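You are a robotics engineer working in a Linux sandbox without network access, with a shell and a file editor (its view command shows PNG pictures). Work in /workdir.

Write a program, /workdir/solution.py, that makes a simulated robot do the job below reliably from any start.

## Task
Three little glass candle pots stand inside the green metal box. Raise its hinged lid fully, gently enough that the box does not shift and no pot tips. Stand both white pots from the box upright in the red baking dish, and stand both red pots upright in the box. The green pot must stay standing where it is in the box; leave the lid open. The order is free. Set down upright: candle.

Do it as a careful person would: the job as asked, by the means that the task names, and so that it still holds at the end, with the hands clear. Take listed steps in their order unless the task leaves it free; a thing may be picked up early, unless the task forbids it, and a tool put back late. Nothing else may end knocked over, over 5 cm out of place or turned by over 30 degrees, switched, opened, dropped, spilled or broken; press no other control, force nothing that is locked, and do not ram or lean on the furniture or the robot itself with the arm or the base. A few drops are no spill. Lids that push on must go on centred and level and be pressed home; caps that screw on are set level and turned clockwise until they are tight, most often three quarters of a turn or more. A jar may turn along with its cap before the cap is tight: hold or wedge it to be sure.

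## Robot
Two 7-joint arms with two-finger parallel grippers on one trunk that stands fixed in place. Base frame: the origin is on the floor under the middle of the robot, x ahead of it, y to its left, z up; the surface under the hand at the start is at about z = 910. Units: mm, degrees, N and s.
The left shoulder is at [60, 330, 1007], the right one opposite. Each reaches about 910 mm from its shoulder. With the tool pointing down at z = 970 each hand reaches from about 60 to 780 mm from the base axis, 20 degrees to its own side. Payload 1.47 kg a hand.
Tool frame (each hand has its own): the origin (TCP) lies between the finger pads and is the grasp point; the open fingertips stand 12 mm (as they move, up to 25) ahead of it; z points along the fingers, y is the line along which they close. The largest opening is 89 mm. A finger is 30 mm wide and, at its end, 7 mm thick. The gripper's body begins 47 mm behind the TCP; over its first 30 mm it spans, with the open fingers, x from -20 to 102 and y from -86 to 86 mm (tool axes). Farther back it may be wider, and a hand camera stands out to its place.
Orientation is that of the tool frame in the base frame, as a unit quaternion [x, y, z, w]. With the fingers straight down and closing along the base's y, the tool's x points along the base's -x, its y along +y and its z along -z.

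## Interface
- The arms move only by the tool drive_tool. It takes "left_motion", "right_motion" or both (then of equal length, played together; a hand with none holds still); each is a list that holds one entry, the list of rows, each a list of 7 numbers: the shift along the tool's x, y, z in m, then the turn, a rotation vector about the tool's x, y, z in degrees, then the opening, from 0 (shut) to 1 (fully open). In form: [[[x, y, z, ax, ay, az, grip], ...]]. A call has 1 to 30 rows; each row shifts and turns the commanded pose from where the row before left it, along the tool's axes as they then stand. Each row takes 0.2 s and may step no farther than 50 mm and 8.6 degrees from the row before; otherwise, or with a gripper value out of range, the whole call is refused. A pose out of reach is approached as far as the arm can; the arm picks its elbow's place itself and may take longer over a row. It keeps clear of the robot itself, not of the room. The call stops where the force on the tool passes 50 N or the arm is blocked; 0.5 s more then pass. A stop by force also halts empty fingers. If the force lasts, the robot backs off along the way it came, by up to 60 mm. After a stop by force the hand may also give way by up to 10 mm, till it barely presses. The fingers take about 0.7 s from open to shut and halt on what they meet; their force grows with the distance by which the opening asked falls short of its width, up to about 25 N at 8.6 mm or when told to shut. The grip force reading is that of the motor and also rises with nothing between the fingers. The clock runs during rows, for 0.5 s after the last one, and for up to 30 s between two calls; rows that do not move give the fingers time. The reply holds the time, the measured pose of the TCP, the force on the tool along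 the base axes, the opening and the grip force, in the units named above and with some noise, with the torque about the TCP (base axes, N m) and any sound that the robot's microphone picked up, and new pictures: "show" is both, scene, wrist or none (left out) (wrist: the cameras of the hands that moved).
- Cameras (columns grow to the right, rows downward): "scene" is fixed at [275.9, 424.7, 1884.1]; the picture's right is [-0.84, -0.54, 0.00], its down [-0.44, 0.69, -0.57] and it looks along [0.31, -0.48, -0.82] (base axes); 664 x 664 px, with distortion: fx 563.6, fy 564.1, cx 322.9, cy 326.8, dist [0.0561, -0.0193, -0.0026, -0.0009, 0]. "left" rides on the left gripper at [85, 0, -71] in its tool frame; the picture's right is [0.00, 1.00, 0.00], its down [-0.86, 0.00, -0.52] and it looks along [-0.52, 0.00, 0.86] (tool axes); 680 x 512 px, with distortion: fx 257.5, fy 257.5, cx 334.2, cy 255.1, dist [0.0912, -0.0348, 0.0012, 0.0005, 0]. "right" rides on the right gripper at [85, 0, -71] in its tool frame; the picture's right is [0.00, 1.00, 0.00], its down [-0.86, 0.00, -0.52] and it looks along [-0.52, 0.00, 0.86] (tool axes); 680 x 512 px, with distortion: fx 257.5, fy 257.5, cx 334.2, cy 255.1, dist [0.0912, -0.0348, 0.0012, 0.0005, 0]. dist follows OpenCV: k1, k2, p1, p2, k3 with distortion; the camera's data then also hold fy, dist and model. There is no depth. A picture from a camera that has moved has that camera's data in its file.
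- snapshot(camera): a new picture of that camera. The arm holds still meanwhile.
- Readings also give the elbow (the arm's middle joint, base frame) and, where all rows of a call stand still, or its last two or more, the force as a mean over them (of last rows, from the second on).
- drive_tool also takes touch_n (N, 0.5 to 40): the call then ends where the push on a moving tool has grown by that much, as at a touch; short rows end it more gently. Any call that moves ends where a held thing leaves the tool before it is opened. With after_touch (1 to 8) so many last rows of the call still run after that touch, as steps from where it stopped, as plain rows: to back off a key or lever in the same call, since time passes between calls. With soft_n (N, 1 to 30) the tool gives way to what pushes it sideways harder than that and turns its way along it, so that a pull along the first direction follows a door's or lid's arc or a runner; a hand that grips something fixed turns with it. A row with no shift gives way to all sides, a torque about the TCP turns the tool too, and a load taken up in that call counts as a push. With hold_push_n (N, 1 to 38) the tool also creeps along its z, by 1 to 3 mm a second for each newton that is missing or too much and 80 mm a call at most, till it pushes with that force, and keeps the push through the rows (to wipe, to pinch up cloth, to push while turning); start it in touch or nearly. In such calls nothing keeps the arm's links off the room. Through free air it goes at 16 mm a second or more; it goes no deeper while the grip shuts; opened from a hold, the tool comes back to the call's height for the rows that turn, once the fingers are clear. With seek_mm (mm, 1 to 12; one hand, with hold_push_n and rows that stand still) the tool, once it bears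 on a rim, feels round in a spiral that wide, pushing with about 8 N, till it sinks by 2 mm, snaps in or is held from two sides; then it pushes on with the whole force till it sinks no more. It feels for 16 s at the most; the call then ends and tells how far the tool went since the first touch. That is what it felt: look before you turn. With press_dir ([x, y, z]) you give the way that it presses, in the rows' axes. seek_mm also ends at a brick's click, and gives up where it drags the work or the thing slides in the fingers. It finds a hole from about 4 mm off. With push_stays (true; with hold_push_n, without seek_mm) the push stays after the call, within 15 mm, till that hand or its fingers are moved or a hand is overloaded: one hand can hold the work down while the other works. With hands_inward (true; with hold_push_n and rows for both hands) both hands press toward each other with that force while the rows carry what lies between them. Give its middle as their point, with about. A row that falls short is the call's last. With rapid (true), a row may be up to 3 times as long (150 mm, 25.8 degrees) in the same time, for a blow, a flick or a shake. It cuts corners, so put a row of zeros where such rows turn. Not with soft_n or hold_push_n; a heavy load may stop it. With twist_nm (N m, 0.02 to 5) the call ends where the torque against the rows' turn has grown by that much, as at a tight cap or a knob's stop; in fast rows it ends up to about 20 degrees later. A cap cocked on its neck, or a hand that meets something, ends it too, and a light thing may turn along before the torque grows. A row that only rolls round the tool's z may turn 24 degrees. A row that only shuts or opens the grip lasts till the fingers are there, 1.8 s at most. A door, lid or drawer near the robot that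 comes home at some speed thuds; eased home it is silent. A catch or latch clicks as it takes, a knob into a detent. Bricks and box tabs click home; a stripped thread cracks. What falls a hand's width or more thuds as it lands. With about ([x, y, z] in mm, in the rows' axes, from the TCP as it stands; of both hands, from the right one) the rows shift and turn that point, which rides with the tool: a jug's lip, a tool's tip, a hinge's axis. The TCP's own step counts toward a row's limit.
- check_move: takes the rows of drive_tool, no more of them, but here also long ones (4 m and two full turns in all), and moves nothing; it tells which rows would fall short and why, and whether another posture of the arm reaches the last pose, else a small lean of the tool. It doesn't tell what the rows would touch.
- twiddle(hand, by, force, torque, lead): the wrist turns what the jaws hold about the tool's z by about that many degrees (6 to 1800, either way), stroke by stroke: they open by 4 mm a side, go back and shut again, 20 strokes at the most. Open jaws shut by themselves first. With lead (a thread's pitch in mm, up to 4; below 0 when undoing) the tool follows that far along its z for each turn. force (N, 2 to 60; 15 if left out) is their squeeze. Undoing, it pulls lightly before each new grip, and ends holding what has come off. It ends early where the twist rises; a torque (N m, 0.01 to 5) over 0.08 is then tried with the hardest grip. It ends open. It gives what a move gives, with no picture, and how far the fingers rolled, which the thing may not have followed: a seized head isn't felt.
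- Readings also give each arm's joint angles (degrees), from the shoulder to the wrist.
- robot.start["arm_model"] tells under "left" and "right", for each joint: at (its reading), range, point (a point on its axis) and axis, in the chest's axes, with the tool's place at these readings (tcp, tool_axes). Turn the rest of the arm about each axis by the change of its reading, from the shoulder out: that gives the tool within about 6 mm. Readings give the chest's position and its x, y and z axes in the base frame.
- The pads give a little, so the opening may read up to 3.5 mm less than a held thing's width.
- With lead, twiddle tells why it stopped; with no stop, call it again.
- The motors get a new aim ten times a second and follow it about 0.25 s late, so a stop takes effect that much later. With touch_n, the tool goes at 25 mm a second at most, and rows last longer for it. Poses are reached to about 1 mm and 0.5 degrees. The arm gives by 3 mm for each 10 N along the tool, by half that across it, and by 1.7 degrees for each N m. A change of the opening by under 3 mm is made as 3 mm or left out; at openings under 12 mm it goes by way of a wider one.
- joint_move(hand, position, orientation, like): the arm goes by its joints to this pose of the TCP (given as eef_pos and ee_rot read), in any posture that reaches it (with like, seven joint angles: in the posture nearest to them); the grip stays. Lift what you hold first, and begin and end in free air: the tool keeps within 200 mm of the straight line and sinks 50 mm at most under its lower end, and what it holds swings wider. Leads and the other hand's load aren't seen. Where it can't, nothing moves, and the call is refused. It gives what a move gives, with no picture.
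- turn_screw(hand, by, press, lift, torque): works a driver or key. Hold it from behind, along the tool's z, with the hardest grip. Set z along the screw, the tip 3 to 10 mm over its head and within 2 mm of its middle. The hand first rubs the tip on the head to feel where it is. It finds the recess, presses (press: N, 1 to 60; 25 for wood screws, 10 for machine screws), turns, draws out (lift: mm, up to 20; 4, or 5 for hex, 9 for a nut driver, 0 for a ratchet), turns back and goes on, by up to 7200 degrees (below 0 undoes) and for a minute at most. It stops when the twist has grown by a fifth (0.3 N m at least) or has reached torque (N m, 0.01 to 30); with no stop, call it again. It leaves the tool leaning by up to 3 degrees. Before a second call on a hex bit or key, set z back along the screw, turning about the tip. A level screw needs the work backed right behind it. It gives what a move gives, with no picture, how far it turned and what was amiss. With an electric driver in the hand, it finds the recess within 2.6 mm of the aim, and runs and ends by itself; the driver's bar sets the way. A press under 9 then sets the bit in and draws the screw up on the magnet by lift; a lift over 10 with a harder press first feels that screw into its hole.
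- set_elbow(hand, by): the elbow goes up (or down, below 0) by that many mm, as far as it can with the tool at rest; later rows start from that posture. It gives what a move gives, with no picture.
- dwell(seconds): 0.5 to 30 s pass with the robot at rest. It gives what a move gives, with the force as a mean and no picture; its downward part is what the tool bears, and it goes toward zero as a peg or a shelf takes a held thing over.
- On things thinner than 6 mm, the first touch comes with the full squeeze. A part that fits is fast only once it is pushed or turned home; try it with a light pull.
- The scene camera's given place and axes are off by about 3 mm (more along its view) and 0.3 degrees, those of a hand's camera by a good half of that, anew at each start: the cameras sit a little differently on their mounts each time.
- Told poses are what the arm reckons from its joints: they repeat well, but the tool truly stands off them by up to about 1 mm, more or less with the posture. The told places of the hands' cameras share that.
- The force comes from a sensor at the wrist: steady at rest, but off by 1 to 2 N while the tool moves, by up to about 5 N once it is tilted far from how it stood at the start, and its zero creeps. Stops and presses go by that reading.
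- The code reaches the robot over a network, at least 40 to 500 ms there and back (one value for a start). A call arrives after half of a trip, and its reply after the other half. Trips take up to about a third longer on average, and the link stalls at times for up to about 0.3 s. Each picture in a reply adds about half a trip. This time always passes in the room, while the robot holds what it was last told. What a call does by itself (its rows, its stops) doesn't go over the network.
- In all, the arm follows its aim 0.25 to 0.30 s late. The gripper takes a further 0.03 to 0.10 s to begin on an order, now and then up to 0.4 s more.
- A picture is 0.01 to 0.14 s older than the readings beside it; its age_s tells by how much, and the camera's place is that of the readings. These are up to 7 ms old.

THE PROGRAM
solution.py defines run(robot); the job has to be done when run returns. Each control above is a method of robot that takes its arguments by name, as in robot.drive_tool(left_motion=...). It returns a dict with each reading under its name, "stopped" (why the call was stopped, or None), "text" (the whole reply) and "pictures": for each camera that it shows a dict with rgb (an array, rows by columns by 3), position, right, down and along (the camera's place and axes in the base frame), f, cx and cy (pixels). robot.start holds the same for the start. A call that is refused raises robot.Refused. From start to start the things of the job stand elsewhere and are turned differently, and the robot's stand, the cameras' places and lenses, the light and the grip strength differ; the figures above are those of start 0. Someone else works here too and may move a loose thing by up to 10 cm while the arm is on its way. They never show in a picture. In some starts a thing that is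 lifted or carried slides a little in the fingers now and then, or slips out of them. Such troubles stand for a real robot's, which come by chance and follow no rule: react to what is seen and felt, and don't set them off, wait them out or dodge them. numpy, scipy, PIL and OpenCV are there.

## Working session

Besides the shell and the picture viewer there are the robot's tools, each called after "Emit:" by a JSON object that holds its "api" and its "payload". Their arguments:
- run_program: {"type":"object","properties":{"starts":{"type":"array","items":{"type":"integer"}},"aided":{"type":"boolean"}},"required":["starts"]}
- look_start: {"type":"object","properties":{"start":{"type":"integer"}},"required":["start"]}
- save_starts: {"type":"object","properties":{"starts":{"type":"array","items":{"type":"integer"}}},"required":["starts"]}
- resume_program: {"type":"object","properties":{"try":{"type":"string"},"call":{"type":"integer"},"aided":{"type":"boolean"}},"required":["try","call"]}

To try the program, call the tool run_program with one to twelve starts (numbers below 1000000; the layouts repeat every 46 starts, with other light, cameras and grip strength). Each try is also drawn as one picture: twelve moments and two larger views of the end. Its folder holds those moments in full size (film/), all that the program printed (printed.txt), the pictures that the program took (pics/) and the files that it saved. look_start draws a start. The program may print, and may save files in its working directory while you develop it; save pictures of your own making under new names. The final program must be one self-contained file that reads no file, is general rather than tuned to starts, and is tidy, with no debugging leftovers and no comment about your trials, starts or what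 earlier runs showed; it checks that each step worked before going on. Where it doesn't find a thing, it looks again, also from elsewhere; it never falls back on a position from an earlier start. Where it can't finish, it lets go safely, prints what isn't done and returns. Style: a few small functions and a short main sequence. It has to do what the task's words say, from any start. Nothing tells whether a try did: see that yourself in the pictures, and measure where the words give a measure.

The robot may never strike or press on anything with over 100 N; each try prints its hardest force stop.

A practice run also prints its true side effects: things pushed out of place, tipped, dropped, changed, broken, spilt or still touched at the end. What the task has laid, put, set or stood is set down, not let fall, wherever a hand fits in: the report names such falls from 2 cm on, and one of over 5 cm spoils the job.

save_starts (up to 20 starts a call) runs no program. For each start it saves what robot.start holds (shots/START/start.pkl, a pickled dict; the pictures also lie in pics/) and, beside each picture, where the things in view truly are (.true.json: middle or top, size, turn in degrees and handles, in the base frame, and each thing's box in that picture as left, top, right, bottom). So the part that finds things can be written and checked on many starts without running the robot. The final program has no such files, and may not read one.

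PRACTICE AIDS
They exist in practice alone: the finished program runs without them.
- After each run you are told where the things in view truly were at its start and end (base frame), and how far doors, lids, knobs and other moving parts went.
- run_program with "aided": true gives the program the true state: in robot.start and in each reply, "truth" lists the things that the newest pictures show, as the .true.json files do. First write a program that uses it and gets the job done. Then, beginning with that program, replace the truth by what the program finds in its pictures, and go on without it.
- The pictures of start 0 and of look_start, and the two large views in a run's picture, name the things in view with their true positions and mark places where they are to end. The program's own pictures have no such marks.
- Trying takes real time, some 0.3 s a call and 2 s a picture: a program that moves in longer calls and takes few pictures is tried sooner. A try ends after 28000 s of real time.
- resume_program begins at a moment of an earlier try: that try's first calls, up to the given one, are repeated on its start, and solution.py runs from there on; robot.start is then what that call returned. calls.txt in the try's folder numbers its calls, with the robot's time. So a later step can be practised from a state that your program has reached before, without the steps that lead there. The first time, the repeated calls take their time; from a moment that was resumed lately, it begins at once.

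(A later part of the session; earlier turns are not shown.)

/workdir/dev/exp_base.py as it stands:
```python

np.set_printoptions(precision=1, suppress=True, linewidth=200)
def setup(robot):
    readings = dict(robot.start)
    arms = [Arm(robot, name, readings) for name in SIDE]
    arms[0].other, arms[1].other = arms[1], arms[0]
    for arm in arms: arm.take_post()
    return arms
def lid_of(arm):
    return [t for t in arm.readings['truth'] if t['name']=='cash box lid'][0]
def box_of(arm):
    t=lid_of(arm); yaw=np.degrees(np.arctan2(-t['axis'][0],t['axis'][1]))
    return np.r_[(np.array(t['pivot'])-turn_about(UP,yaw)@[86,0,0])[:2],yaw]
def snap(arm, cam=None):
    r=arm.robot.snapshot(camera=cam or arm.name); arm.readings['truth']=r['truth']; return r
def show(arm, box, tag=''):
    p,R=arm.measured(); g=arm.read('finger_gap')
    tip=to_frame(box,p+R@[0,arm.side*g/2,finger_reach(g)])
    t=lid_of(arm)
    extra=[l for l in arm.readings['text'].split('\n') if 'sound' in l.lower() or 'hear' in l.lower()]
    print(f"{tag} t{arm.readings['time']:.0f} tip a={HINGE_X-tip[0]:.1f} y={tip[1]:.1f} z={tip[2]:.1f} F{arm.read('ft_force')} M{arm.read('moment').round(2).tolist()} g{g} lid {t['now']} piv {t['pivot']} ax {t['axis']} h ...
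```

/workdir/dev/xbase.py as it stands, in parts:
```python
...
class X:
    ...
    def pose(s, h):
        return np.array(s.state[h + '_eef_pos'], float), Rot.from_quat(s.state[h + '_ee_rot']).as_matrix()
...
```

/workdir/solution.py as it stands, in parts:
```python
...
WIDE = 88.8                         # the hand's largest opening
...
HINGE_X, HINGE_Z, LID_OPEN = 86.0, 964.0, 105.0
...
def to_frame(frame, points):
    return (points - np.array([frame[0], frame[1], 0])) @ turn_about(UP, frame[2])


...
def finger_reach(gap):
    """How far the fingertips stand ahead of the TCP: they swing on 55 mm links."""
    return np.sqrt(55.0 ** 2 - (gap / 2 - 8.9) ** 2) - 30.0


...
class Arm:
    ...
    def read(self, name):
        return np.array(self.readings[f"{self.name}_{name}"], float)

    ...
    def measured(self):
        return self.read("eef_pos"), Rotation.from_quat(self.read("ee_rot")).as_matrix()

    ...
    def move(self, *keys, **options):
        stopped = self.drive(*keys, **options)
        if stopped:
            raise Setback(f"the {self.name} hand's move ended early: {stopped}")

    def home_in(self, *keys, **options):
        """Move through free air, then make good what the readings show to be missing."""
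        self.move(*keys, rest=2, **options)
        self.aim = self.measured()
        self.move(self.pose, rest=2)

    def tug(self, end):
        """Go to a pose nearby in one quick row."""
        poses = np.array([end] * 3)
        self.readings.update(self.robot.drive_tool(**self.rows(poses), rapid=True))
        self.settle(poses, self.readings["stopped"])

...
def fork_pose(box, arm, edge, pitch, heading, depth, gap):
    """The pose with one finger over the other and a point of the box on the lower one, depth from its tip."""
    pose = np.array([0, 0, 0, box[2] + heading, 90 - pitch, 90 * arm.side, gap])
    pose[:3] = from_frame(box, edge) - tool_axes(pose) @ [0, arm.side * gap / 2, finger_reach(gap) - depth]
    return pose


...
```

```bash
cd /workdir; cut -c1-230 runs/020_start2/printed.txt | sed -n '61,135p'
```

```text
#65 115s raise_lid/undo_catch/home_in l [544.5  26.2 973.2] F[0.2, -0.6, 0.1] g89.0/0 q[ -3   4  41 126 -73  30   7]   [(-0.0, [697.0, -1.0])]
#66 116s raise_lid/undo_catch/tug l [ 557.5   26.  1054.9] F[-1.2, -1.7, -1.7] g89.0/1 q[ -4  -3  40 120 -53  32 -14]   [(16.7, [702.0, -1.0])]
#67 122s raise_lid l [ 633.5   27.  1126.3] F[-0.4, -0.2, -0.8] g65.6/0 q[ -2  10  39  98 -45  44 -31]   [(56.5, [702.0, -1.0])]
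#68 127s raise_lid l [ 738.1   27.8 1133.2] F[0.2, -0.1, 0.0] g40.0/0 q[  6  36  39  60 -48  62 -44]   [(105.0, [702.0, -1.0])]
#69 130s raise_lid l [ 738.    27.8 1133.4] F[0.5, -0.2, 0.2] g70.4/0 q[  6  36  39  60 -48  62 -44]   [(105.0, [702.0, -1.0])]
#70 132s raise_lid l [ 695.    27.8 1187.8] F[0.5, -0.4, -0.3] g70.4/0 q[  5  29  41  62 -44  67 -45]   [(105.0, [702.0, -1.0])]
#71 135s go_home/travel l [ 438.2  320.2 1228.7] F[0.2, -0.9, 0.1] g89.0/0 q[-16 -49   7 133  26  53 -29]   
#72 137s go_home/take_post l [ 439.7  320.4 1229.3] F[-0.4, -0.5, -0.1] g89.0/0 q[ 12 -50  -9 134   0  48  -9]   
#73 138s go_home/take_post l [ 440.3  319.8 1230.5] F[0.1, -0.6, 0.0] g89.0/0 q[ 12 -49  -9 134   0  48  -9]   
WORLD box [616.  -1.  -0.] lid 105.0 dish [ 542. -316.  157.] wall 966.0 [('white', [617.0, 74.0, 914.0], ''), ('white', [617.0, -76.0, 914.0], ''), ('red', [544.0, 224.0, 910.0], ''), ('red', [588.0, 374.0, 910.0], ''), ('green',
STEP carry right [('white', array([617.,  74., 914.])), array([617.,  74., 954.,  86.,  22.,   0.,  62.]), 'dish'] 0.6s
#76 143s carry/take_up/travel r [ 617.3   73.6 1043. ] F[0.1, 0.1, 0.8] g61.4/0 q[ 36  35 -10  61  25  74 -62]   
#77 144s carry/take_up r [ 617.3   73.3 1042.7] F[0.2, 0.3, 0.5] g61.4/0 q[ 36  35 -10  61  25  74 -62]   
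#79 148s carry/take_up r [617.7  73.4 952.1] F[0.0, -0.1, 1.0] g61.4/0 q[ 38  36 -11  75  28  60 -68]   
#80 151s carry/take_up r [617.8  73.5 952.6] F[0.1, 0.1, 0.9] g50.6/24 q[ 38  36 -11  75  28  60 -68]   
#81 154s carry/take_up r [ 617.7   73.7 1042.2] F[0.0, 0.3, -0.5] g49.9/23 q[ 37  35 -11  61  26  74 -62]   
#82 159s carry/set_down/travel r [ 583.6 -334.5 1045.5] F[0.3, -0.6, -0.9] g50.6/23 q[ 32  -9 -30 120  -7  46   5]   
#83 160s carry/set_down r [ 583.7 -334.2 1045.4] F[0.5, -0.7, -1.0] g50.6/23 q[ 32  -9 -30 120  -7  46   5]   
HELD [(array([  0.3,   0.2, -10.4]), 0)]
#85 163s carry/set_down r [ 583.2 -334.2  980.5] F[0.9, -0.6, -0.8] g49.9/23 q[ 31  -5 -31 127  -5  35   3]   
#86 167s carry/set_down r [ 584.2 -334.3  953.1] F[0.4, -0.9, 0.8] g49.9/23 q[ 31  -2 -31 130  -2  30   1] stopped in row 16 (right hand): the force on the tool changed by as much as was asked; the commanded pose now lies on the r
#87 169s carry/set_down r [ 584.  -334.1  953.1] F[0.5, -0.8, -0.1] g62.4/0 q[ 31  -2 -31 130  -3  30   3]   
#88 172s carry/set_down r [ 582.4 -333.6 1044.7] F[0.8, -0.4, 0.1] g62.4/0 q[ 30  -9 -29 120  -7  45   5]   
#89 174s go_home/travel r [ 438.7 -319.2 1229.3] F[1.5, -0.4, 1.0] g89.0/0 q[ 27 -52 -18 134 -17  50   4]   
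#90 175s go_home/take_post r [ 439.9 -319.7 1229.8] F[1.3, -0.4, 0.9] g89.0/0 q[ 12 -50  -9 134  -1  48  -8]   
#91 176s go_home/take_post r [ 440.5 -320.  1230.5] F[1.1, -0.2, 0.9] g89.0/0 q[ 12 -49 -10 134  -1  48  -9]   
WORLD box [616.  -1.  -0.] lid 105.0 dish [ 542. -316.  157.] wall 966.0 [('white', [584.0, -334.0, 915.0], ''), ('white', [617.0, -76.0, 914.0], ''), ('red', [544.0, 224.0, 910.0], ''), ('red', [588.0, 374.0, 910.0], ''), ('green
STEP carry right [('white', array([617., -76., 914.])), array([617. , -76. , 954. ,  84.5,  22. ,   0. ,  62. ]), 'dish'] 0.4s
#94 181s carry/take_up/travel r [ 615.1  -74.8 1044.3] F[0.0, 0.3, 0.7] g62.1/0 q[ 40  21 -29  84  32  73 -80]   
#95 182s carry/take_up r [ 615.1  -74.9 1044. ] F[0.0, 0.3, 0.6] g62.1/0 q[ 40  21 -29  84  32  73 -80]   
#97 187s carry/take_up r [615.3 -75.3 953.3] F[0.2, 0.2, 0.9] g62.1/0 q[ 40  23 -26  94  36  61 -85]   
#98 189s carry/take_up r [615.6 -75.  954.6] F[0.5, 0.3, 0.8] g49.3/24 q[ 40  23 -26  94  36  61 -85]   
#99 192s carry/take_up r [ 615.2  -74.5 1044.3] F[0.2, -0.2, -0.3] g49.3/24 q[ 41  21 -29  84  32  73 -80]   
#100 197s carry/set_down/travel r [ 500.3 -298.1 1044.8] F[0.4, -0.7, -0.7] g49.3/24 q[ 29 -26 -22 135 -14  48  10]   
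#101 198s carry/set_down r [ 500.4 -298.  1045. ] F[0.3, -0.6, -0.8] g49.3/24 q[ 29 -26 -22 135 -14  48  10]   
HELD [(array([ -1.4,   1. , -13. ]), 1)]
#103 201s carry/set_down r [ 499.4 -298.3  979.7] F[0.7, -0.4, -1.0] g49.3/25 q[ 28 -22 -23 143 -14  36  10]   
#104 205s carry/set_down r [ 500.6 -297.6  955.2] F[0.6, -0.3, 0.4] g49.6/24 q[ 28 -20 -23 145 -14  31  10] stopped in row 15 (right hand): the force on the tool changed by as much as was asked; the commanded pose now lies on the 
#105 207s carry/set_down r [ 500.7 -297.7  955.2] F[0.8, -0.5, 0.5] g62.4/0 q[ 27 -19 -23 145 -14  32  11]   
#106 209s carry/set_down r [ 501.2 -298.7 1045.4] F[0.5, -0.5, 0.0] g62.4/0 q[ 27 -25 -20 134 -13  48  10]   
#107 211s go_home/travel r [ 440.8 -321.1 1230.6] F[1.3, -0.7, 1.0] g89.0/0 q[ 27 -52 -18 133 -15  50   3]   
WORLD box [616.  -1.  -0.] lid 105.0 dish [ 542. -316.  157.] wall 966.0 [('white', [584.0, -334.0, 915.0], ''), ('white', [499.0, -297.0, 915.0], ''), ('red', [544.0, 224.0, 910.0], ''), ('red', [588.0, 374.0, 910.0], ''), ('gree
STEP carry left [('red', array([588., 374., 910.])), array([588. , 374. , 950. ,   4.8,  22. ,   0. ,  62. ]), 'box'] 0.4s
#110 214s carry/take_up/travel l [ 588.1  373.6 1039.4] F[0.3, 0.1, -0.1] g62.1/0 q[  6  -6 -10 119  -2  45   1]   
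#111 216s carry/take_up l [ 587.8  373.4 1039.8] F[0.3, 0.0, -0.1] g62.1/0 q[  6  -6 -10 119  -2  45   1]   
#113 220s carry/take_up l [588.2 373.  950.4] F[0.2, 0.1, 0.1] g62.1/0 q[  6  -1 -10 129   0  30   0]   
#114 223s carry/take_up l [588.1 373.1 950.6] F[0.1, 0.3, 0.3] g49.3/25 q[  6  -1 -10 129   0  30   0]   
#115 226s carry/take_up l [ 588.6  373.4 1040.3] F[0.2, 0.1, -1.3] g49.3/24 q[  5  -6 -10 119  -2  45   1]   
#116 231s carry/set_down/travel l [ 616.3   72.4 1044.2] F[-0.3, -0.1, -1.5] g49.3/24 q[ 16  19   2  84  21  70 -73]   
#117 232s carry/set_down l [ 616.3   72.5 1044.1] F[-0.1, -0.3, -1.3] g49.3/24 q[ 16  19   2  84  21  69 -73]   
HELD [(array([ -0.3,  -0.5, -13.1]), 0)]
#119 235s carry/set_down l [616.3  72.9 978.9] F[-0.3, -0.1, -0.9] g49.3/24 q[ 16  21   3  92  22  60 -76]   
#120 239s carry/set_down l [616.6  72.5 954.4] F[-0.4, -0.2, 0.4] g49.3/25 q[ 16  22   3  94  23  57 -77] stopped in row 16 (left hand): the force on the tool changed by as much as was asked; the commanded pose now lies on the row
#121 241s carry/set_down l [616.4  72.6 954.5] F[-0.3, -0.1, -0.1] g62.1/0 q[ 16  22   3  95  23  56 -78]   
#122 243s carry/set_down l [ 615.5   72.6 1043.6] F[-0.1, -0.1, -0.3] g62.1/0 q[ 15  19   3  84  20  69 -73]   
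#123 247s go_home/travel l [ 439.   320.3 1228.7] F[0.4, -0.5, 0.0] g89.0/0 q[ -8 -49   2 134  20  50 -25]   
#124 248s go_home/take_post l [ 440.2  320.3 1230.6] F[0.5, -0.6, 0.0] g89.0/0 q[ 12 -49  -9 134   0  49 -10]   
#125 249s go_home/take_post l [ 440.   319.5 1230. ] F[0.4, -0.6, 0.0] g89.0/0 q[ 11 -49  -9 134   0  48  -9]   
WORLD box [616.  -1.  -0.] lid 105.0 dish [ 542. -316.  157.] wall 966.0 [('white', [584.0, -334.0, 915.0], ''), ('white', [499.0, -297.0, 915.0], ''), ('red', [544.0, 224.0, 910.0], ''), ('red', [617.0, 72.0, 914.0], ''), ('green
STEP carry left [('red', array([544., 224., 910.])), array([544. , 224. , 950. , -12.3,  14. ,   0. ,  62. ]), 'box'] 0.6s
#128 253s carry/take_up/travel l [ 544.4  223.3 1040.1] F[-0.1, 0.2, -0.2] g62.4/0 q[ 13  -8  -1 117   0  56   0]   
#129 254s carry/take_up l [ 544.2  223.6 1039.9] F[-0.2, 0.3, 0.1] g62.4/0 q[ 13  -8  -1 117   0  56   0]   
#131 258s carry/take_up l [544.6 223.9 983.3] F[0.1, 0.8, 0.8] g62.4/0 q[ 13  -5  -1 124   0  47   0] stopped in row 13 (left hand): the force on the tool changed by as much as was asked; the commanded pose now lies on the row's l
the left hand's move ended early: stopped in row 13 (left hand): the force on the tool changed by as much as was asked; the commanded pose now lies on the row's line, as far along as the tool got
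#132 259s  l [544.4 223.3 983.7] F[0.0, 0.1, 0.3] g62.4/0 q[ 13  -5   0 124   0  47   1]   
#133 261s  l [ 544.4  223.2 1049.7] F[0.0, 0.2, -0.2] g62.4/0 q[ 13  -8   0 116   0  58   1]   
#134 263s go_home/travel l [ 439.3  319.  1229.9] F[0.8, -0.6, 0.1] g89.0/0 q[ 10 -50  -8 134   1  48 -10]   
WORLD box [616.  -1.  -0.] lid 105.0 dish [ 542. -316.  157.] wall 966.0 [('white', [584.0, -334.0, 915.0], ''), ('white', [499.0, -297.0, 915.0], ''), ('red', [559.0, 168.0, 910.0], ''), ('red', [617.0, 72.0, 914.0], ''), ('green
STEP carry left [('red', array([559., 168., 910.])), array([559., 168., 950., -68.,  14.,   0.,  62.]), 'box'] 0.7s
#137 268s carry/take_up/travel l [ 558.6  167.9 1039.8] F[0.0, -0.1, -0.3] g61.1/0 q[ 35   2 -22 105  14  65 -60]   
#138 269s carry/take_up l [ 558.6  168.  1039.8] F[0.1, -0.1, 0.0] g61.1/0 q[ 35   2 -22 105  14  65 -60]   
#140 274s carry/take_up l [559.  167.6 949.6] F[-0.3, -0.1, 0.0] g61.1/0 q[ 34   6 -21 116  17  52 -64]   
#141 277s carry/take_up l [558.9 167.7 949.2] F[-0.1, 0.1, -0.1] g50.6/24 q[ 34   6 -21 116  17  51 -64]   
#142 280s carry/take_up l [ 558.9  168.1 1039.4] F[-0.1, 0.1, -1.2] g50.6/24 q[ 34   2 -21 105  13  65 -60]   
#143 283s carry/set_down/travel l [ 615.4  -75.8 1042.3] F[-0.5, 0.0, -1.3] g50.6/24 q[ 40  39 -14  54  19  79 -48]   
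```

View /workdir/runs/020_start2/film.png

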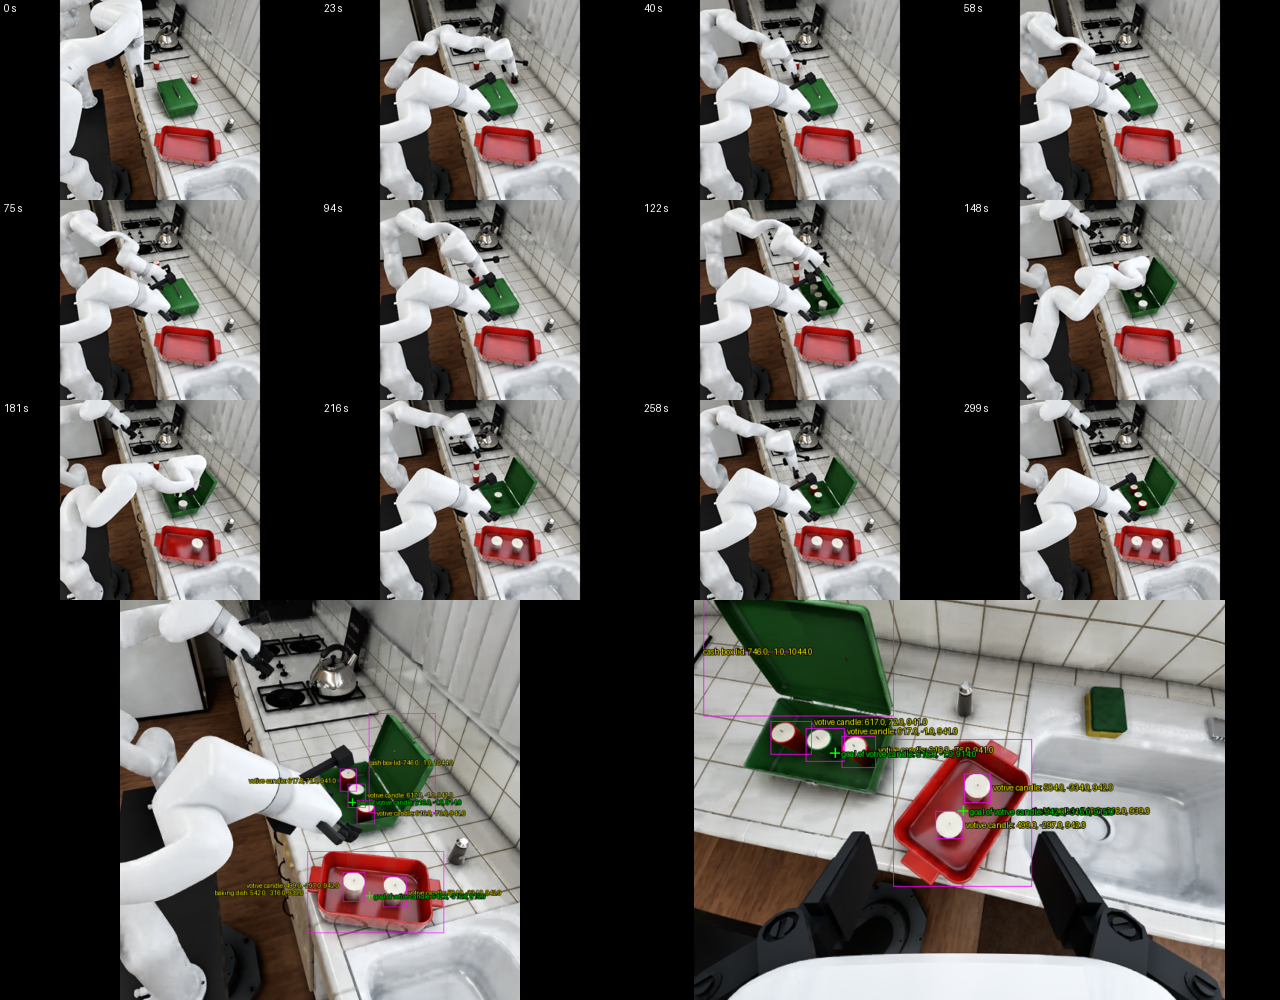

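```bash
cd /workdir; cat > dev/e10.py <<'EOF'
def run(robot):
    arms=setup(robot); snap(arms[0]); box=box_of(arms[0]); arm=arms[0] if box[1]>-30 else arms[1]
    def at(a,z,pitch=30,side=27*arm.side,gap=WIDE): return fork_pose(box,arm,np.array([HINGE_X-a,side,z]),pitch,0,0,gap)
    def tip():
        p,R=arm.measured(); g=WIDE; t=to_frame(box,p+R@[0,arm.side*g/2,finger_reach(g)]); return np.array([HINGE_X-t[0],t[2]])
    arm.move(at(200,1080),step=25); snap(arm); out=[]
    for pitch,low,s,top in ((30,928,.075,1004),(30,928,.04,1000),(30,928,.12,1004),(30,928,.075,1014),(24,930,.075,1004),(36,928,.05,1004),(30,940,.075,1008)):
        box=box_of(arm)
        arm.home_in(at(195,arm.pose[Z]-44,pitch),at(195,965,pitch),at(173,955,pitch),step=20); F0=arm.read('ft_force')
        for a in np.arange(171,160,-1.0):
            arm.move(at(a,955,pitch),rest=2)
            if (arm.read('ft_force')-F0)[0]<-1.2: break
        wall=tip()[0]
        arm.home_in(at(wall+3.5,950,pitch),at(wall+.9+s*(962-low),low,pitch),step=10); t0=tip(); box=box_of(arm)
        arm.tug(at(wall+.9-(top-962)*s,top,pitch))
        t=lid_of(arm); F=(arm.read('ft_force')-F0)[2]; t1=tip(); d=box_of(arm)-box
        out.append(f"[p{pitch} l{low} s{s} {top}: lid {t['now']} F{F:.1f} e{t1[0]-(wall+.9-(top-962)*s):.1f} d{d[0]:.0f},{d[1]:.0f}]")
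        if F<-1: arm.move(at(wall+2,968,pitch),at(wall+3,955,pitch),step=4)
        else: arm.move(at(200,top,pitch))
    print(arm.name,' '.join(out))
EOF
cat src/[123]*.py dev/exp_base.py dev/e10.py > solution.py
```

```text
(no output)
```

Emit:
{"api": "run_program", "payload": {"starts": [2,5,7,8], "aided": true}}

```text
start 2: the program ran to its end; ended at 131 s after 86 calls; force stops 0; side effects: none; picture: runs/021_start2/film.png
truly, at the start (base frame, mm): cash box lid middle [602.0, 0.0, 986.0], turned to -0.0 degrees (shut 0.0, open 105.0); dish top [542.0, -316.0, 915.0], turned 157.0 degrees; votive candle middle [787.0, 146.0, 937.0], turned -14.0 degrees; votive candle middle [588.0, 374.0, 937.0], turned -13.0 degrees; baking dish middle [542.0, -316.0, 939.0], turned 157.0 degrees; cash box middle [604.0, 0.0, 936.0], turned -90.0 degrees
truly, at the end (base frame, mm): cash box lid middle [613.0, -1.0, 986.0], turned to -0.0 degrees (shut 0.0, open 105.0); dish top [542.0, -316.0, 915.0], turned 157.0 degrees; votive candle middle [787.0, 146.0, 937.0], turned -14.0 degrees; votive candle middle [588.0, 374.0, 937.0], turned -13.0 degrees; cash box middle [615.0, -1.0, 936.0], turned -91.0 degrees; pull-out bread board middle [634.0, 160.0, 777.0], slid to 0.0 (shut 0.0, open 300.0); baking dish middle [542.0, -316.0, 939.0], turned 157.0 degrees; utensil drawer middle [590.0, 125.0, 674.0], slid to 0.0 (shut 0.0, open 390.0); pepper shaker middle [794.0, -270.0, 948.0], turned 0.0 degrees
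truly, parts that move: cash box lid turns from 0 (shut) to 105 (open) degrees: -0 at the start, -0 to 14.5 on the way, -0 at the end; pull-out bread board slides from 0 (shut) to 300 (open) mm: 0 at the start, 0 to 0 on the way, 0 at the end; utensil drawer slides from 0 (shut) to 390 (open) mm: 0 at the start, 0 to 0 on the way, 0 at the end
left [p30 l928 s0.075 1004: lid 13.1 F-2.1 e0.8 d0,0] [p30 l928 s0.04 1000: lid 11.7 F-1.7 e0.1 d0,-2] [p30 l928 s0.12 1004: lid 13.2 F-1.6 e0.8 d1,0] [p30 l928 s0.075 1014: lid 13.9 F-0.9 e1.3 d2,1] [p24 l930 s0.075 1004: lid 13.1 F-2.2 e0.2 d0,0] [p36 l928 s0.05 1004: lid -0.0 F0.0 e0.1 d5,1] [p30 l940 s0.075 1008: lid 14.5 F-2.2 e0.0 d0,0]

start 5: the program ran to its end; ended at 131 s after 82 calls; force stops 0; side effects: none; picture: runs/021_start5/film.png
truly, at the start (base frame, mm): cash box lid middle [548.0, -133.0, 986.0], turned to -0.0 degrees (shut 0.0, open 105.0); dish top [506.0, -363.0, 915.0], turned 2.0 degrees; votive candle middle [751.0, 289.0, 937.0], turned 45.0 degrees; votive candle middle [373.0, 181.0, 937.0], turned -119.0 degrees; baking dish middle [506.0, -363.0, 939.0], turned 2.0 degrees; cash box middle [550.0, -133.0, 936.0], turned -90.0 degrees
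truly, at the end (base frame, mm): cash box lid middle [574.0, -135.0, 986.0], turned to -0.0 degrees (shut 0.0, open 105.0); dish top [506.0, -363.0, 915.0], turned 2.0 degrees; votive candle middle [751.0, 289.0, 937.0], turned 45.0 degrees; votive candle middle [373.0, 181.0, 937.0], turned -119.0 degrees; cash box middle [576.0, -134.0, 936.0], turned -88.0 degrees; baking dish middle [506.0, -363.0, 939.0], turned 2.0 degrees; pepper shaker middle [740.0, -403.0, 948.0], turned 0.0 degrees; kettle lid middle [657.0, 615.0, 1061.0], turned -160.0 degrees; stove kettle middle [670.0, 620.0, 1038.0], turned -160.0 degrees
truly, parts that move: cash box lid turns from 0 (shut) to 105 (open) degrees: -0 at the start, -0 to 15.9 on the way, -0 at the end; pull-out bread board slides from 0 (shut) to 300 (open) mm: 0 at the start, 0 to 0 on the way, 0 at the end
right [p30 l928 s0.075 1004: lid 13.0 F-1.7 e0.5 d0,0] [p30 l928 s0.04 1000: lid 11.2 F-2.3 e0.6 d0,0] [p30 l928 s0.12 1004: lid -0.0 F0.0 e-0.7 d8,-1] [p30 l928 s0.075 1014: lid 15.9 F-2.2 e0.8 d0,0] [p24 l930 s0.075 1004: lid -0.0 F0.0 e-0.6 d7,0] [p36 l928 s0.05 1004: lid -0.0 F0.0 e-0.2 d6,-2] [p30 l940 s0.075 1008: lid -0.0 F-0.1 e0.2 d4,1]

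start 7: the program ran to its end; ended at 126 s after 81 calls; force stops 0; side effects: none; picture: runs/021_start7/film.png
truly, at the start (base frame, mm): cash box lid middle [583.0, 50.0, 986.0], turned to -0.0 degrees (shut 0.0, open 105.0); dish top [407.0, -212.0, 915.0], turned 175.0 degrees; votive candle middle [747.0, 438.0, 937.0], turned -131.0 degrees; votive candle middle [391.0, 222.0, 937.0], turned -116.0 degrees; baking dish middle [407.0, -212.0, 939.0], turned 175.0 degrees; cash box middle [585.0, 50.0, 936.0], turned -90.0 degrees
truly, at the end (base frame, mm): cash box lid middle [602.0, 52.0, 986.0], turned to -0.0 degrees (shut 0.0, open 105.0); dish top [407.0, -212.0, 915.0], turned 175.0 degrees; votive candle middle [747.0, 438.0, 937.0], turned -131.0 degrees; votive candle middle [391.0, 222.0, 937.0], turned -116.0 degrees; cash box middle [605.0, 52.0, 936.0], turned -92.0 degrees; pull-out bread board middle [534.0, 210.0, 777.0], slid to 0.0 (shut 0.0, open 300.0); baking dish middle [407.0, -212.0, 939.0], turned 175.0 degrees; utensil drawer middle [490.0, 175.0, 674.0], slid to 0.0 (shut 0.0, open 390.0); pepper shaker middle [775.0, -220.0, 948.0], turned 0.0 degrees
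truly, parts that move: cash box lid turns from 0 (shut) to 105 (open) degrees: -0 at the start, -0 to 13.1 on the way, -0 at the end; pull-out bread board slides from 0 (shut) to 300 (open) mm: 0 at the start, 0 to 0 on the way, 0 at the end; utensil drawer slides from 0 (shut) to 390 (open) mm: 0 at the start, 0 to 0 on the way, 0 at the end
left [p30 l928 s0.075 1004: lid 13.1 F-1.4 e-0.1 d1,0] [p30 l928 s0.04 1000: lid -0.0 F-0.2 e-0.1 d6,3] [p30 l928 s0.12 1004: lid 13.0 F-1.9 e0.7 d0,0] [p30 l928 s0.075 1014: lid -0.0 F0.0 e-0.1 d7,2] [p24 l930 s0.075 1004: lid 12.7 F-1.7 e0.5 d-0,-2] [p36 l928 s0.05 1004: lid 12.7 F-1.8 e1.1 d0,0] [p30 l940 s0.075 1008: lid -0.0 F-0.1 e-0.5 d4,-1]

start 8: the program ran to its end; ended at 155 s after 81 calls; force stops 0; side effects: none; picture: runs/021_start8/film.png
truly, at the start (base frame, mm): cash box lid middle [583.0, -50.0, 986.0], turned to -0.0 degrees (shut 0.0, open 105.0); dish top [573.0, -390.0, 915.0], turned 173.0 degrees; votive candle middle [693.0, 286.0, 937.0], turned -141.0 degrees; votive candle middle [690.0, 183.0, 937.0], turned 25.0 degrees
truly, at the end (base frame, mm): cash box lid middle [589.0, -51.0, 986.0], turned to -0.0 degrees (shut 0.0, open 105.0); dish top [573.0, -390.0, 915.0], turned 173.0 degrees; votive candle middle [693.0, 286.0, 937.0], turned -141.0 degrees; votive candle middle [690.0, 183.0, 937.0], turned 25.0 degrees; cash box middle [591.0, -51.0, 936.0], turned -89.0 degrees; pull-out bread board middle [634.0, 110.0, 777.0], slid to 0.0 (shut 0.0, open 300.0); baking dish middle [573.0, -390.0, 939.0], turned 173.0 degrees; pepper shaker middle [775.0, -320.0, 948.0], turned 0.0 degrees; utensil drawer middle [590.0, 75.0, 674.0], slid to 0.0 (shut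 0.0, open 390.0)
truly, parts that move: cash box lid turns from 0 (shut) to 105 (open) degrees: -0 at the start, -0 to 16.2 on the way, -0 at the end; pull-out bread board slides from 0 (shut) to 300 (open) mm: 0 at the start, 0 to 0 on the way, 0 at the end; utensil drawer slides from 0 (shut) to 390 (open) mm: 0 at the start, 0 to 0 on the way, 0 at the end
right [p30 l928 s0.075 1004: lid 13.1 F-2.1 e0.5 d0,0] [p30 l928 s0.04 1000: lid 11.4 F-2.3 e-0.0 d1,0] [p30 l928 s0.12 1004: lid 13.1 F-1.7 e0.1 d1,-1] [p30 l928 s0.075 1014: lid 16.2 F-2.2 e-0.5 d1,-1] [p24 l930 s0.075 1004: lid 12.6 F-2.1 e0.9 d0,0] [p36 l928 s0.05 1004: lid 12.4 F-1.7 e1.1 d1,0] [p30 l940 s0.075 1008: lid 14.1 F-1.3 e0.6 d0,1]
```

```bash
cd /workdir; cat dev/e8.py; for r in 016_start2 017_start2; do echo == $r; cut -c1-200 runs/$r/printed.txt | head -50; done
```

```text
def pry_pose(box, arm, corner, pitch, twist, lead=2.2, gap=WIDE):
    axes = (turn_about(UP, box[2]) @ turn_about([1,0,0], -arm.side*twist) @ turn_about(UP, -arm.side*np.degrees(lead/30))
            @ tool_axes(np.array([0,0,0,0,90-pitch,90*arm.side,0.])))
    tips=[axes@[x, arm.side*gap/2, finger_reach(gap)] for x in (-15,15)]
    tip=max(tips,key=lambda t:t[1]*arm.side)
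    return pose_of(from_frame(box,corner)-tip,axes,gap)
def pose_of(place,axes,gap):
    h,t,r=Rotation.from_matrix(axes).as_euler('ZYZ',degrees=True)
    return np.r_[place,h,180-t,r%360-180,gap]
def back_pose(box, y, off, tilt=25, gap=30):
    pose=np.array([0,0,0,box[2],tilt,0,gap])
    pose[:3]=from_frame(box,[78+off,y,989])-tool_axes(pose)@[-15,0,finger_reach(gap)-14]
    return pose
def run(robot):
    arms=setup(robot); snap(arms[0]); box=box_of(arms[0]); B=arms[0] if box[1]>-30 else arms[1]; A=B.other; print(box, B.name)
    s=B.side; pitch=30
    A.move(moved(back_pose(box,s*35,10),(-30,0,110)),moved(back_pose(box,s*35,10),(0,0,50)),step=30)
    wantA=back_pose(box,s*35,3); A.move(wantA,step=15,rest=2)
    corner=np.array([-85.5,s*42,957.5])
    B.move(pry_pose(box,B,corner+(-50,0,110),pitch,3),pry_pose(box,B,corner+(-30,0,12),pitch,3),step=25); snap(B)
    B.move(pry_pose(box,B,corner+(-10,0,0),pitch,3),step=10,rest=2)
    zero=[a.read('ft_force') for a in (B,A)]; way=np.array([[1,0,0],[-1,0,0.]])
    wantB=pry_pose(box,B,corner,pitch,3); B.move(wantB,step=4,rest=2)
    def now(a): return pose_of(*a.measured(),a.pose[GAP])
    def push(): return np.array([-(a.read('ft_force')-z)@w for a,z,w in zip((B,A),zero,way)])
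    def log(tag):
        t=lid_of(B); print(f"{tag} B{B.read('ft_force')-zero[0]} g{B.read('finger_gap')} A{A.read('ft_force')-zero[1]} lid {t['now']} piv {t['pivot']} ax {t['axis'][0]} h {t['handles'][0][2]:.0f} err {(now(B)-wantB)[:6]} {(now(A)-wantA)[:6]}")
    def step(d, change=0):
        ends=[]
        for a,want,k,w in zip((B,A),(wantB,wantA),d,way):
            err=want-now(a); err[0]=0
            ends.append(moved(a.pose+0.9*err,k*w))
        ends[0]=ends[0]+change
        move_both((B,A),ends)
    for k in range(12):
        f=push()
        if f.min()>1.5: break
        step(np.where(f>1.5,0,1.2))
    log(f'touch {k}')
    for target in (8,14,20,26,32,34,34):
        step(np.clip((target-push())*0.45,-4,4)); log('sq')
    for tw in (7,11,15,19,23,27):
        new=pry_pose(box,B,corner+(0,0,-tw/10),pitch,tw)
        step(np.clip((34-push())*0.3,-2,2),new-wantB); wantB=new; log(f'tw{tw}')
    for target in (26,20,14,8,3,1.5):
        step(np.clip((target-push())*0.4,-4,4)); log('rel')
    A.move(moved(A.pose,(6,0,0)),moved(A.pose,(6,0,60)),step=10); log('away'); snap(B); snap(B,'scene')
== 016_start2
[604.   0.  -0.] left
touch [7. 4.] B[-2.4  0.4  0.6] M[0.11, 0.13, 0.18] g77.1 A[ 3.1 -0.1  1.3] lid -0.0 piv [690.0, 0.0, 964.0] ax 0.0 h 970.0 dev [-3.  -1.4  0.5] [ 1.8 -1.1 -0.6]
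sq [9.6 5.8] B[-8.   0.8  2.1] M[0.14, 0.37, 0.24] g78.4 A[9.8 3.  0.3] lid -0.0 piv [690.0, 0.0, 964.0] ax 0.0 h 970.0 dev [-4.7 -1.4 -0.7] [ 3.5 -1.2 -0.6]
sq [13.9  8.6] B[-13.6   0.8   1.9] M[0.11, 0.61, 0.29] g81.3 A[14.4  2.6  0. ] lid -0.0 piv [690.0, -2.0, 965.0] ax 0.01 h 970.0 dev [-7.4 -2.7 -1.7] [ 6.  -3.3 -0.2]
sq [19.1 12.3] B[-21.2   1.5   0.2] M[0.12, 0.85, 0.38] g83.5 A[21.3  2.6 -0.6] lid -0.0 piv [689.0, -4.0, 965.0] ax 0.01 h 970.0 dev [-11.1  -4.2  -5.5] [ 9.6 -5.9  0.2]
sq [22.3 14.7] B[-27.7   1.5  -0.5] M[0.1, 1.1, 0.54] g83.8 A[27.6  2.1 -1. ] lid -0.0 piv [690.0, -8.0, 965.0] ax 0.03 h 970.0 dev [-13.2  -5.7  -6.8] [12.1 -9.3  0.5]
tw7 B[-24.6  -1.   -1.1] M[0.03, 0.97, 0.42] g85.1 A[25.5  0.6 -0.5] lid -0.0 piv [689.0, -8.0, 965.0] ax 0.03 h 970.0 dev [-12.7  -5.9  -6.7] [12.  -9.3  0.6]
tw11 B[-24.6  -0.6  -0.6] M[0.07, 0.94, 0.38] g84.8 A[25.3  0.4 -0.2] lid -0.0 piv [689.0, -8.0, 965.0] ax 0.03 h 970.0 dev [-12.9  -6.2  -5.3] [12.  -9.3  0.7]
Traceback (most recent call last):
  File "solution.py", line 544, in run
    B.move(pry_pose(box,B,corner+(adv[0],0,-tw/10),pitch,tw),step=10,rest=2); log(f'tw{tw}')
    ~~~~~~^^^^^^^^^^^^^^^^^^^^^^^^^^^^^^^^^^^^^^^^^^^^^^^^^^^^^^^^^^^^^^^^^^
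  File "solution.py", line 247, in move
    raise Setback(f"the {self.name} hand's move ended early: {stopped}")
<run_path>.Setback: the left hand's move ended early: fell short
== 017_start2
[604.   0.  -0.] left
touch 4 B[-4.  -1.3  1.3] g89.0 A[ 2.2 -0.4  0.1] lid -0.0 piv [690.0, 0.0, 964.0] ax 0.0 h 970 err [ 3.4 -0.  -0.5 -0.1  0.1 -0.3] [-1.7 -0.8  0.2  0.9 -0.   0.7]
sq B[-8.4 -0.8  1.8] g89.3 A[ 7.6 -0.3  0.1] lid -0.0 piv [690.0, 0.0, 964.0] ax 0.0 h 970 err [ 3.8 -0.1 -1.   0.1 -0.3 -0. ] [-1.9 -0.8  0.3  0.  -0.   0. ]
sq B[-14.1  -0.1   1.7] g89.6 A[14.9  1.7 -0.5] lid -0.0 piv [690.0, 0.0, 965.0] ax 0.0 h 970 err [ 4.  -0.5 -2.3  0.1 -0.9  0.1] [-1.9 -1.6  0.5 -0.1  0.4  0.1]
sq B[-21.3   0.8   1.7] g89.6 A[16.9 -0.1 -0.5] lid -0.0 piv [689.0, -1.0, 965.0] ax 0.0 h 970 err [ 3.8 -0.8 -2.5 -0.3 -0.8 -0. ] [-2.5 -2.3  0.7 -0.4  0.5 -0.1]
sq B[-24.5   0.1   2.7] g89.3 A[24.4  0.4 -0.1] lid -0.0 piv [689.0, -1.0, 965.0] ax 0.01 h 970 err [ 3.8 -0.9 -1.1  0.1 -0.7  0.1] [-2.6 -2.5  0.8 -0.4  0.4 -0.1]
sq B[-31.3   0.2   0.8] g89.9 A[30.1  0.4 -0.4] lid -0.0 piv [689.0, -2.0, 965.0] ax 0.01 h 970 err [ 3.7 -1.  -4.2 -0.3 -0.9  0.2] [-2.7 -2.7  0.9 -0.4  0.1 -0.1]
sq B[-36.   -0.1   2.1] g89.3 A[33.7 -0.6  0.6] lid -0.0 piv [689.0, -2.0, 965.0] ax 0.01 h 970 err [ 3.6 -0.9 -0.5 -0.1 -0.1  0.5] [-2.7 -2.6  0.9 -0.7  0.5 -0.3]
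sq B[-33.1  -0.5   1. ] g89.3 A[32.3 -3.4  1.6] lid -0.0 piv [689.0, -1.0, 965.0] ax 0.0 h 970 err [ 3.2 -0.1 -0.2  0.   0.2 -0.5] [-2.8 -2.1  1.  -0.1 -0.   0.1]
tw7 B[-34.3   0.1  -1.6] g89.3 A[33.4 -2.6  2. ] lid -0.0 piv [690.0, 1.0, 965.0] ax 0.0 h 970 err [ 3.8  0.6 -0.1 -0.3 -0.3 -0.1] [-2.3  0.   1.   0.1  0.1 -0.1]
tw11 B[-34.5   0.1  -3.9] g89.3 A[32.9 -3.   3.2] lid -0.0 piv [690.0, 1.0, 965.0] ax 0.0 h 970 err [ 3.9  0.6  0.4  0.  -0.1 -0. ] [-2.3  0.   1.   0.1  0.1 -0.1]
tw15 B[-35.   -0.4  -3.4] g89.3 A[35.1 -2.4  3.8] lid 0.2 piv [690.0, 1.0, 965.0] ax 0.0 h 971 err [ 3.4  0.1  0.6 -0.3  0.3  0.4] [-2.3  0.   1.   0.1  0.3 -0.1]
tw19 B[-33.5   0.   -6.9] g89.3 A[33.9 -2.8  4.7] lid 0.4 piv [689.0, 1.0, 964.0] ax 0.0 h 972 err [ 3.3 -0.1 -0.7 -0.3 -0.   0.2] [-2.6  0.5  1.   0.1 -0.  -0.1]
tw23 B[-33.2   0.   -7.3] g89.3 A[34.3 -1.9  5.4] lid 0.9 piv [689.0, 2.0, 964.0] ax 0.0 h 973 err [ 3.4 -0.2 -0.7 -0.5 -0.  -0.5] [-2.6  0.6  1.3  0.1 -0.  -0.1]
tw27 B[-33.8  -1.4  -9.2] g89.3 A[34.2 -1.9  6.5] lid 1.5 piv [689.0, 2.0, 964.0] ax 0.0 h 975 err [ 3.4 -0.2 -0.5 -0.1 -0.2 -0.1] [-2.4  0.6  1.4  0.3  0.1  0.2]
rel B[-26.4  -0.7 -11.9] g89.3 A[26.5 -2.7  8.7] lid 1.5 piv [689.0, 2.0, 964.0] ax 0.0 h 975 err [ 2.3  1.  -0.2  0.2  0.3 -0. ] [-2.7  1.6  1.3  0.1 -0.3 -0.1]
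rel B[-22.   -0.4 -12.6] g89.3 A[21.4 -2.9 10.1] lid 1.5 piv [689.0, 3.0, 964.0] ax 0.0 h 976 err [2.5 1.2 0.7 0.8 0.7 0.1] [-2.3  1.6  1.4  0.5 -0.   0.5]
rel B[-13.8   0.3 -11.7] g89.3 A[15.5 -3.5 12. ] lid 1.4 piv [689.0, 3.0, 964.0] ax 0.0 h 977 err [ 2.1  1.6  2.5  0.3  0.9 -0. ] [-1.8  2.   1.2  0.3 -0.3  0.2]
rel B[-10.8   1.2  -9.6] g89.3 A[ 9.8 -3.8 13. ] lid 1.4 piv [689.0, 3.0, 964.0] ax 0.0 h 977 err [ 2.2  1.4  1.8 -0.1  0.5 -0.1] [-1.7  2.9  0.5  0.9 -0.5  0.7]
rel B[-6.7  1.6 -7.5] g89.3 A[ 7.5 -0.7 11.9] lid 2.1 piv [688.0, 3.0, 964.0] ax -0.01 h 977 err [0.9 0.6 2.4 0.5 0.6 0.4] [-1.7  3.7 -1.6  0.4 -0.2  0.1]
rel B[-2.7  1.2 -5.4] g89.0 A[5.6 1.9 9.1] lid 2.2 piv [688.0, 3.0, 964.0] ax -0.01 h 977 err [0.6 0.4 2.4 0.2 0.6 0.1] [-1.3  3.  -2.7  0.7 -0.5  0.4]
away B[-2.6  1.3 -3.8] g89.0 A[-0.9  0.1  0.3] lid 2.6 piv [688.0, 3.0, 964.0] ax -0.01 h 978 err [ 0.4  0.1  3.5  0.2  0.7 -0. ] [ 2.1  3.1 47.4  0.5 -1.1  0.1]
```

```bash
cd /workdir; cat dev/e5.py dev/e6.py dev/e7.py; for r in 012_start2 013_start2 014_start2; do echo == $r; cut -c1-150 runs/$r/printed.txt | head -24; done
```

```text
def run(robot):
    arms=setup(robot); arm=arms[0]; snap(arm); box=box_of(arm); print(lid_of(arm))
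    def at(a,z,pitch=35,side=-27,gap=80): return fork_pose(box,arm,np.array([HINGE_X-a,side,z]),pitch,0,0,gap)
    arm.move(at(200,1050),at(200,975),at(182,958),step=25,rest=3); snap(arm); show(arm,box)
    for a in np.arange(176,164,-1.0):
        arm.move(at(a,958),rest=3); show(arm,box,'in')
        if arm.read('ft_force')[0]<-1.2: break
    a+=1.5
    arm.move(at(a,958),rest=3); show(arm,box,'back')
    for z in np.arange(959.5,985,1.5):
        arm.move(at(a-(z-960)**2/350,z),rest=3); show(arm,box,'up')
    snap(arm)
def run(robot):
    arms=setup(robot); snap(arms[0]); box=box_of(arms[0]); arm=arms[0] if box[1]>-30 else arms[1]; print(box, arm.name)
    def at(a,z,pitch=33,side=27*arm.side,gap=80): return fork_pose(box,arm,np.array([HINGE_X-a,side,z]),pitch,0,0,gap)
    arm.move(at(200,1080),at(200,975),at(182,957),step=25,rest=3); snap(arm); F0=arm.read('ft_force')
    arm.move(at(170,957),step=3,rest=3); show(arm,box)
    for zs in (np.arange(960,976,1.0),np.arange(974,956,-1.0),np.arange(958,974,1.0)):
        out=[]
        for z in zs:
            arm.move(at(170,z),rest=2); t=lid_of(arm); F=arm.read('ft_force')-F0
            out.append(f"{-F[2]:.1f}@{t['now']}")
            if 'click' in arm.readings['text']: print(arm.readings['text'][-900:][:200], {k:v for k,v in arm.readings.items() if 'sound' in k or 'click' in str(v) and k!='text'})
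        print(' '.join(out)); show(arm,box)
    # push the box along
    arm.move(at(170,957),at(190,957),step=3); arm.move(at(190,958,side=0),at(171,955,side=0),step=5,rest=2); F0=arm.read('ft_force')
    for a in np.arange(168,158,-1.5):
        arm.move(at(a,955,side=0),rest=2); print(arm.read('ft_force')-F0, lid_of(arm)['pivot'])
    print(arm.readings['text'][:1500])
def run(robot):
    arms=setup(robot); arm=arms[0]; snap(arm); box=box_of(arm); print(box)
    tipv=np.array([15,0,finger_reach(14)])
    def at(point,heading,tilt=50):
        pose=np.array([0,0,0,heading,tilt,0,14.]); pose[:3]=from_frame(box,point)-tool_axes(pose)@tipv; return pose
    def tip():
        p,R=arm.measured(); return to_frame(box,p+R@tipv)
    for name,heading,base,n in (('front',0,np.array([-84,60,0.]),np.array([-1,0,0.])),('left',-90,np.array([-20,125,0.]),np.array([0,1,0.]))):
        arm.move(at(base+30*n+1080*UP,heading),at(base+6*n+990*UP,heading),step=20,rest=3); snap(arm); F0=arm.read('ft_force')
        d=3.0
        for z in (988,978,970,966,963,960,955,945,935,926):
            arm.move(at(base+d*n+z*UP,heading),step=4,rest=2)
            for k in range(20):
                d-=0.7; arm.move(at(base+d*n+z*UP,heading),rest=2); F=arm.read('ft_force')-F0
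                if F@n>0.8: break
            print(name,z,'tip',tip(),'F',F,lid_of(arm)['pivot'],lid_of(arm)['axis'])
            d+=2.5; arm.move(at(base+d*n+z*UP,heading))
        arm.move(at(base+30*n+1080*UP,heading),step=15)
    # push the box along
    base=np.array([-84,0,0.]); n=np.array([-1,0,0.])
    arm.move(at(base+30*n+1080*UP,0),at(base+30*n+945*UP,0),at(base+3*n+945*UP,0),step=15,rest=3); F0=arm.read('ft_force'); snap(arm)
    for d in np.arange(1,-12,-1.0):
        arm.move(at(base+d*n+945*UP,0),rest=2 if d>-6 else 0); print('push',tip(),arm.read('ft_force')-F0,lid_of(arm)['pivot'])
== 012_start2
[604.   0.  -0.]
free t20 tip a=182.3 y=-0.7 z=948.4 F[ 0.3 -0.7  0.2] M[0.07, 0.05, 0.08] g61.1 lid -0.0 piv [690.0, 0.0, 964.0] ax [0.0, 1.0, 0.0] h [[517.0, 0.0, 97
touch t30 tip a=167.3 y=-0.9 z=948.4 F[-1.8  0.3  0.3] M[0.12, 0.15, 0.11] g61.4 lid -0.0 piv [690.0, 0.0, 964.0] ax [0.0, 1.0, 0.0] h [[517.0, 0.0, 9
Traceback (most recent call last):
  File "solution.py", line 496, in run
    arm.move(at(215,max(z,958),side,pitch=45,gap=60),at(180,z,side,pitch=45,gap=60),step=10,rest=3); show(arm,box,'free')
    ~~~~~~~~^^^^^^^^^^^^^^^^^^^^^^^^^^^^^^^^^^^^^^^^^^^^^^^^^^^^^^^^^^^^^^^^^^^^^^^^^^^^^^^^^^^^^^^
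  File "solution.py", line 237, in move
    raise Setback(f"the {self.name} hand's move ended early: {stopped}")
<run_path>.Setback: the left hand's move ended early: fell short
== 013_start2
[604.   0.  -0.]
press [ 563.3    0.1 1016.6] F [-0.1  0.1  3.9] g 20.5 0.0 [690.0, 0.0, 964.0] [0.0, 1.0, 0.0] [[517.0, 0.0, 970.0]]
drag [ 563.     0.3 1016.6] F [ 1.7 -0.9  3.5] g 20.5 0.5 [690.0, 0.0, 964.0] [0.0, 1.0, 0.0] [[517.0, 0.0, 970.0]]
drag [ 561.3    0.6 1016.7] F [ 1.9 -0.3  3.1] g 20.5 0.0 [690.0, 0.0, 964.0] [0.0, 1.0, 0.0] [[517.0, 0.0, 970.0]]
drag [ 560.     0.6 1016.7] F [ 1.9 -0.1  3.6] g 20.5 0.0 [690.0, 0.0, 964.0] [0.0, 1.0, 0.0] [[517.0, 0.0, 970.0]]
drag [ 558.4    0.6 1016.6] F [ 2.1 -0.1  3.2] g 20.5 0.0 [690.0, 0.0, 964.0] [0.0, 1.0, 0.0] [[517.0, 0.0, 970.0]]
drag [ 557.2    0.5 1016.6] F [ 1.9 -0.1  3.5] g 20.5 0.0 [690.0, 0.0, 964.0] [0.0, 1.0, 0.0] [[517.0, 0.0, 970.0]]
drag [ 555.9    0.5 1016.6] F [ 2.3 -0.2  3.6] g 20.5 0.0 [690.0, 0.0, 964.0] [0.0, 1.0, 0.0] [[517.0, 0.0, 970.0]]
Traceback (most recent call last):
  File "solution.py", line 498, in run
    p[2]-=0.7 if load<5 else 1.5; arm.move(p,rest=2); F=arm.read('ft_force')-F0
                                  ~~~~~~~~^^^^^^^^^^
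  File "solution.py", line 237, in move
    raise Setback(f"the {self.name} hand's move ended early: {stopped}")
<run_path>.Setback: the left hand's move ended early: fell short
== 014_start2
[604.   0.  -0.]
front 988 tip [-78.2  59.6 989. ] F [-1.1 -0.3 -0.2] [690.0, 0.0, 964.0] [0.0, 1.0, 0.0]
front 978 tip [-80.7  59.1 978.6] F [-2.7  0.7  0.3] [690.0, 0.0, 964.0] [0.0, 1.0, 0.0]
front 970 tip [-82.4  59.2 970.7] F [-2.8  0.3  0.9] [690.0, 0.0, 964.0] [0.0, 1.0, 0.0]
front 966 tip [-83.3  58.9 966.8] F [-2.5 -0.3 -0.3] [690.0, 0.0, 964.0] [0.0, 1.0, 0.0]
front 963 tip [-83.6  58.8 963.5] F [-1.3  0.5 -1.1] [690.0, 0.0, 964.0] [0.0, 1.0, 0.0]
front 960 tip [-83.4  58.6 960. ] F [-3.3 -0.5 -0.1] [690.0, 0.0, 964.0] [0.0, 1.0, 0.0]
front 955 tip [-82.9  58.7 955.3] F [-3.1 -0.3  0.1] [690.0, 0.0, 964.0] [0.0, 1.0, 0.0]
front 945 tip [-81.5  59.1 945.6] F [-1.2  0.6 -0.5] [691.0, 0.0, 964.0] [0.0, 1.0, 0.0]
Traceback (most recent call last):
  File "solution.py", line 502, in run
    d-=0.7; arm.move(at(base+d*n+z*UP,heading),rest=2); F=arm.read('ft_force')-F0
            ~~~~~~~~^^^^^^^^^^^^^^^^^^^^^^^^^^^^^^^^^^
  File "solution.py", line 237, in move
    raise Setback(f"the {self.name} hand's move ended early: {stopped}")
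<run_path>.Setback: the left hand's move ended early: fell short
```

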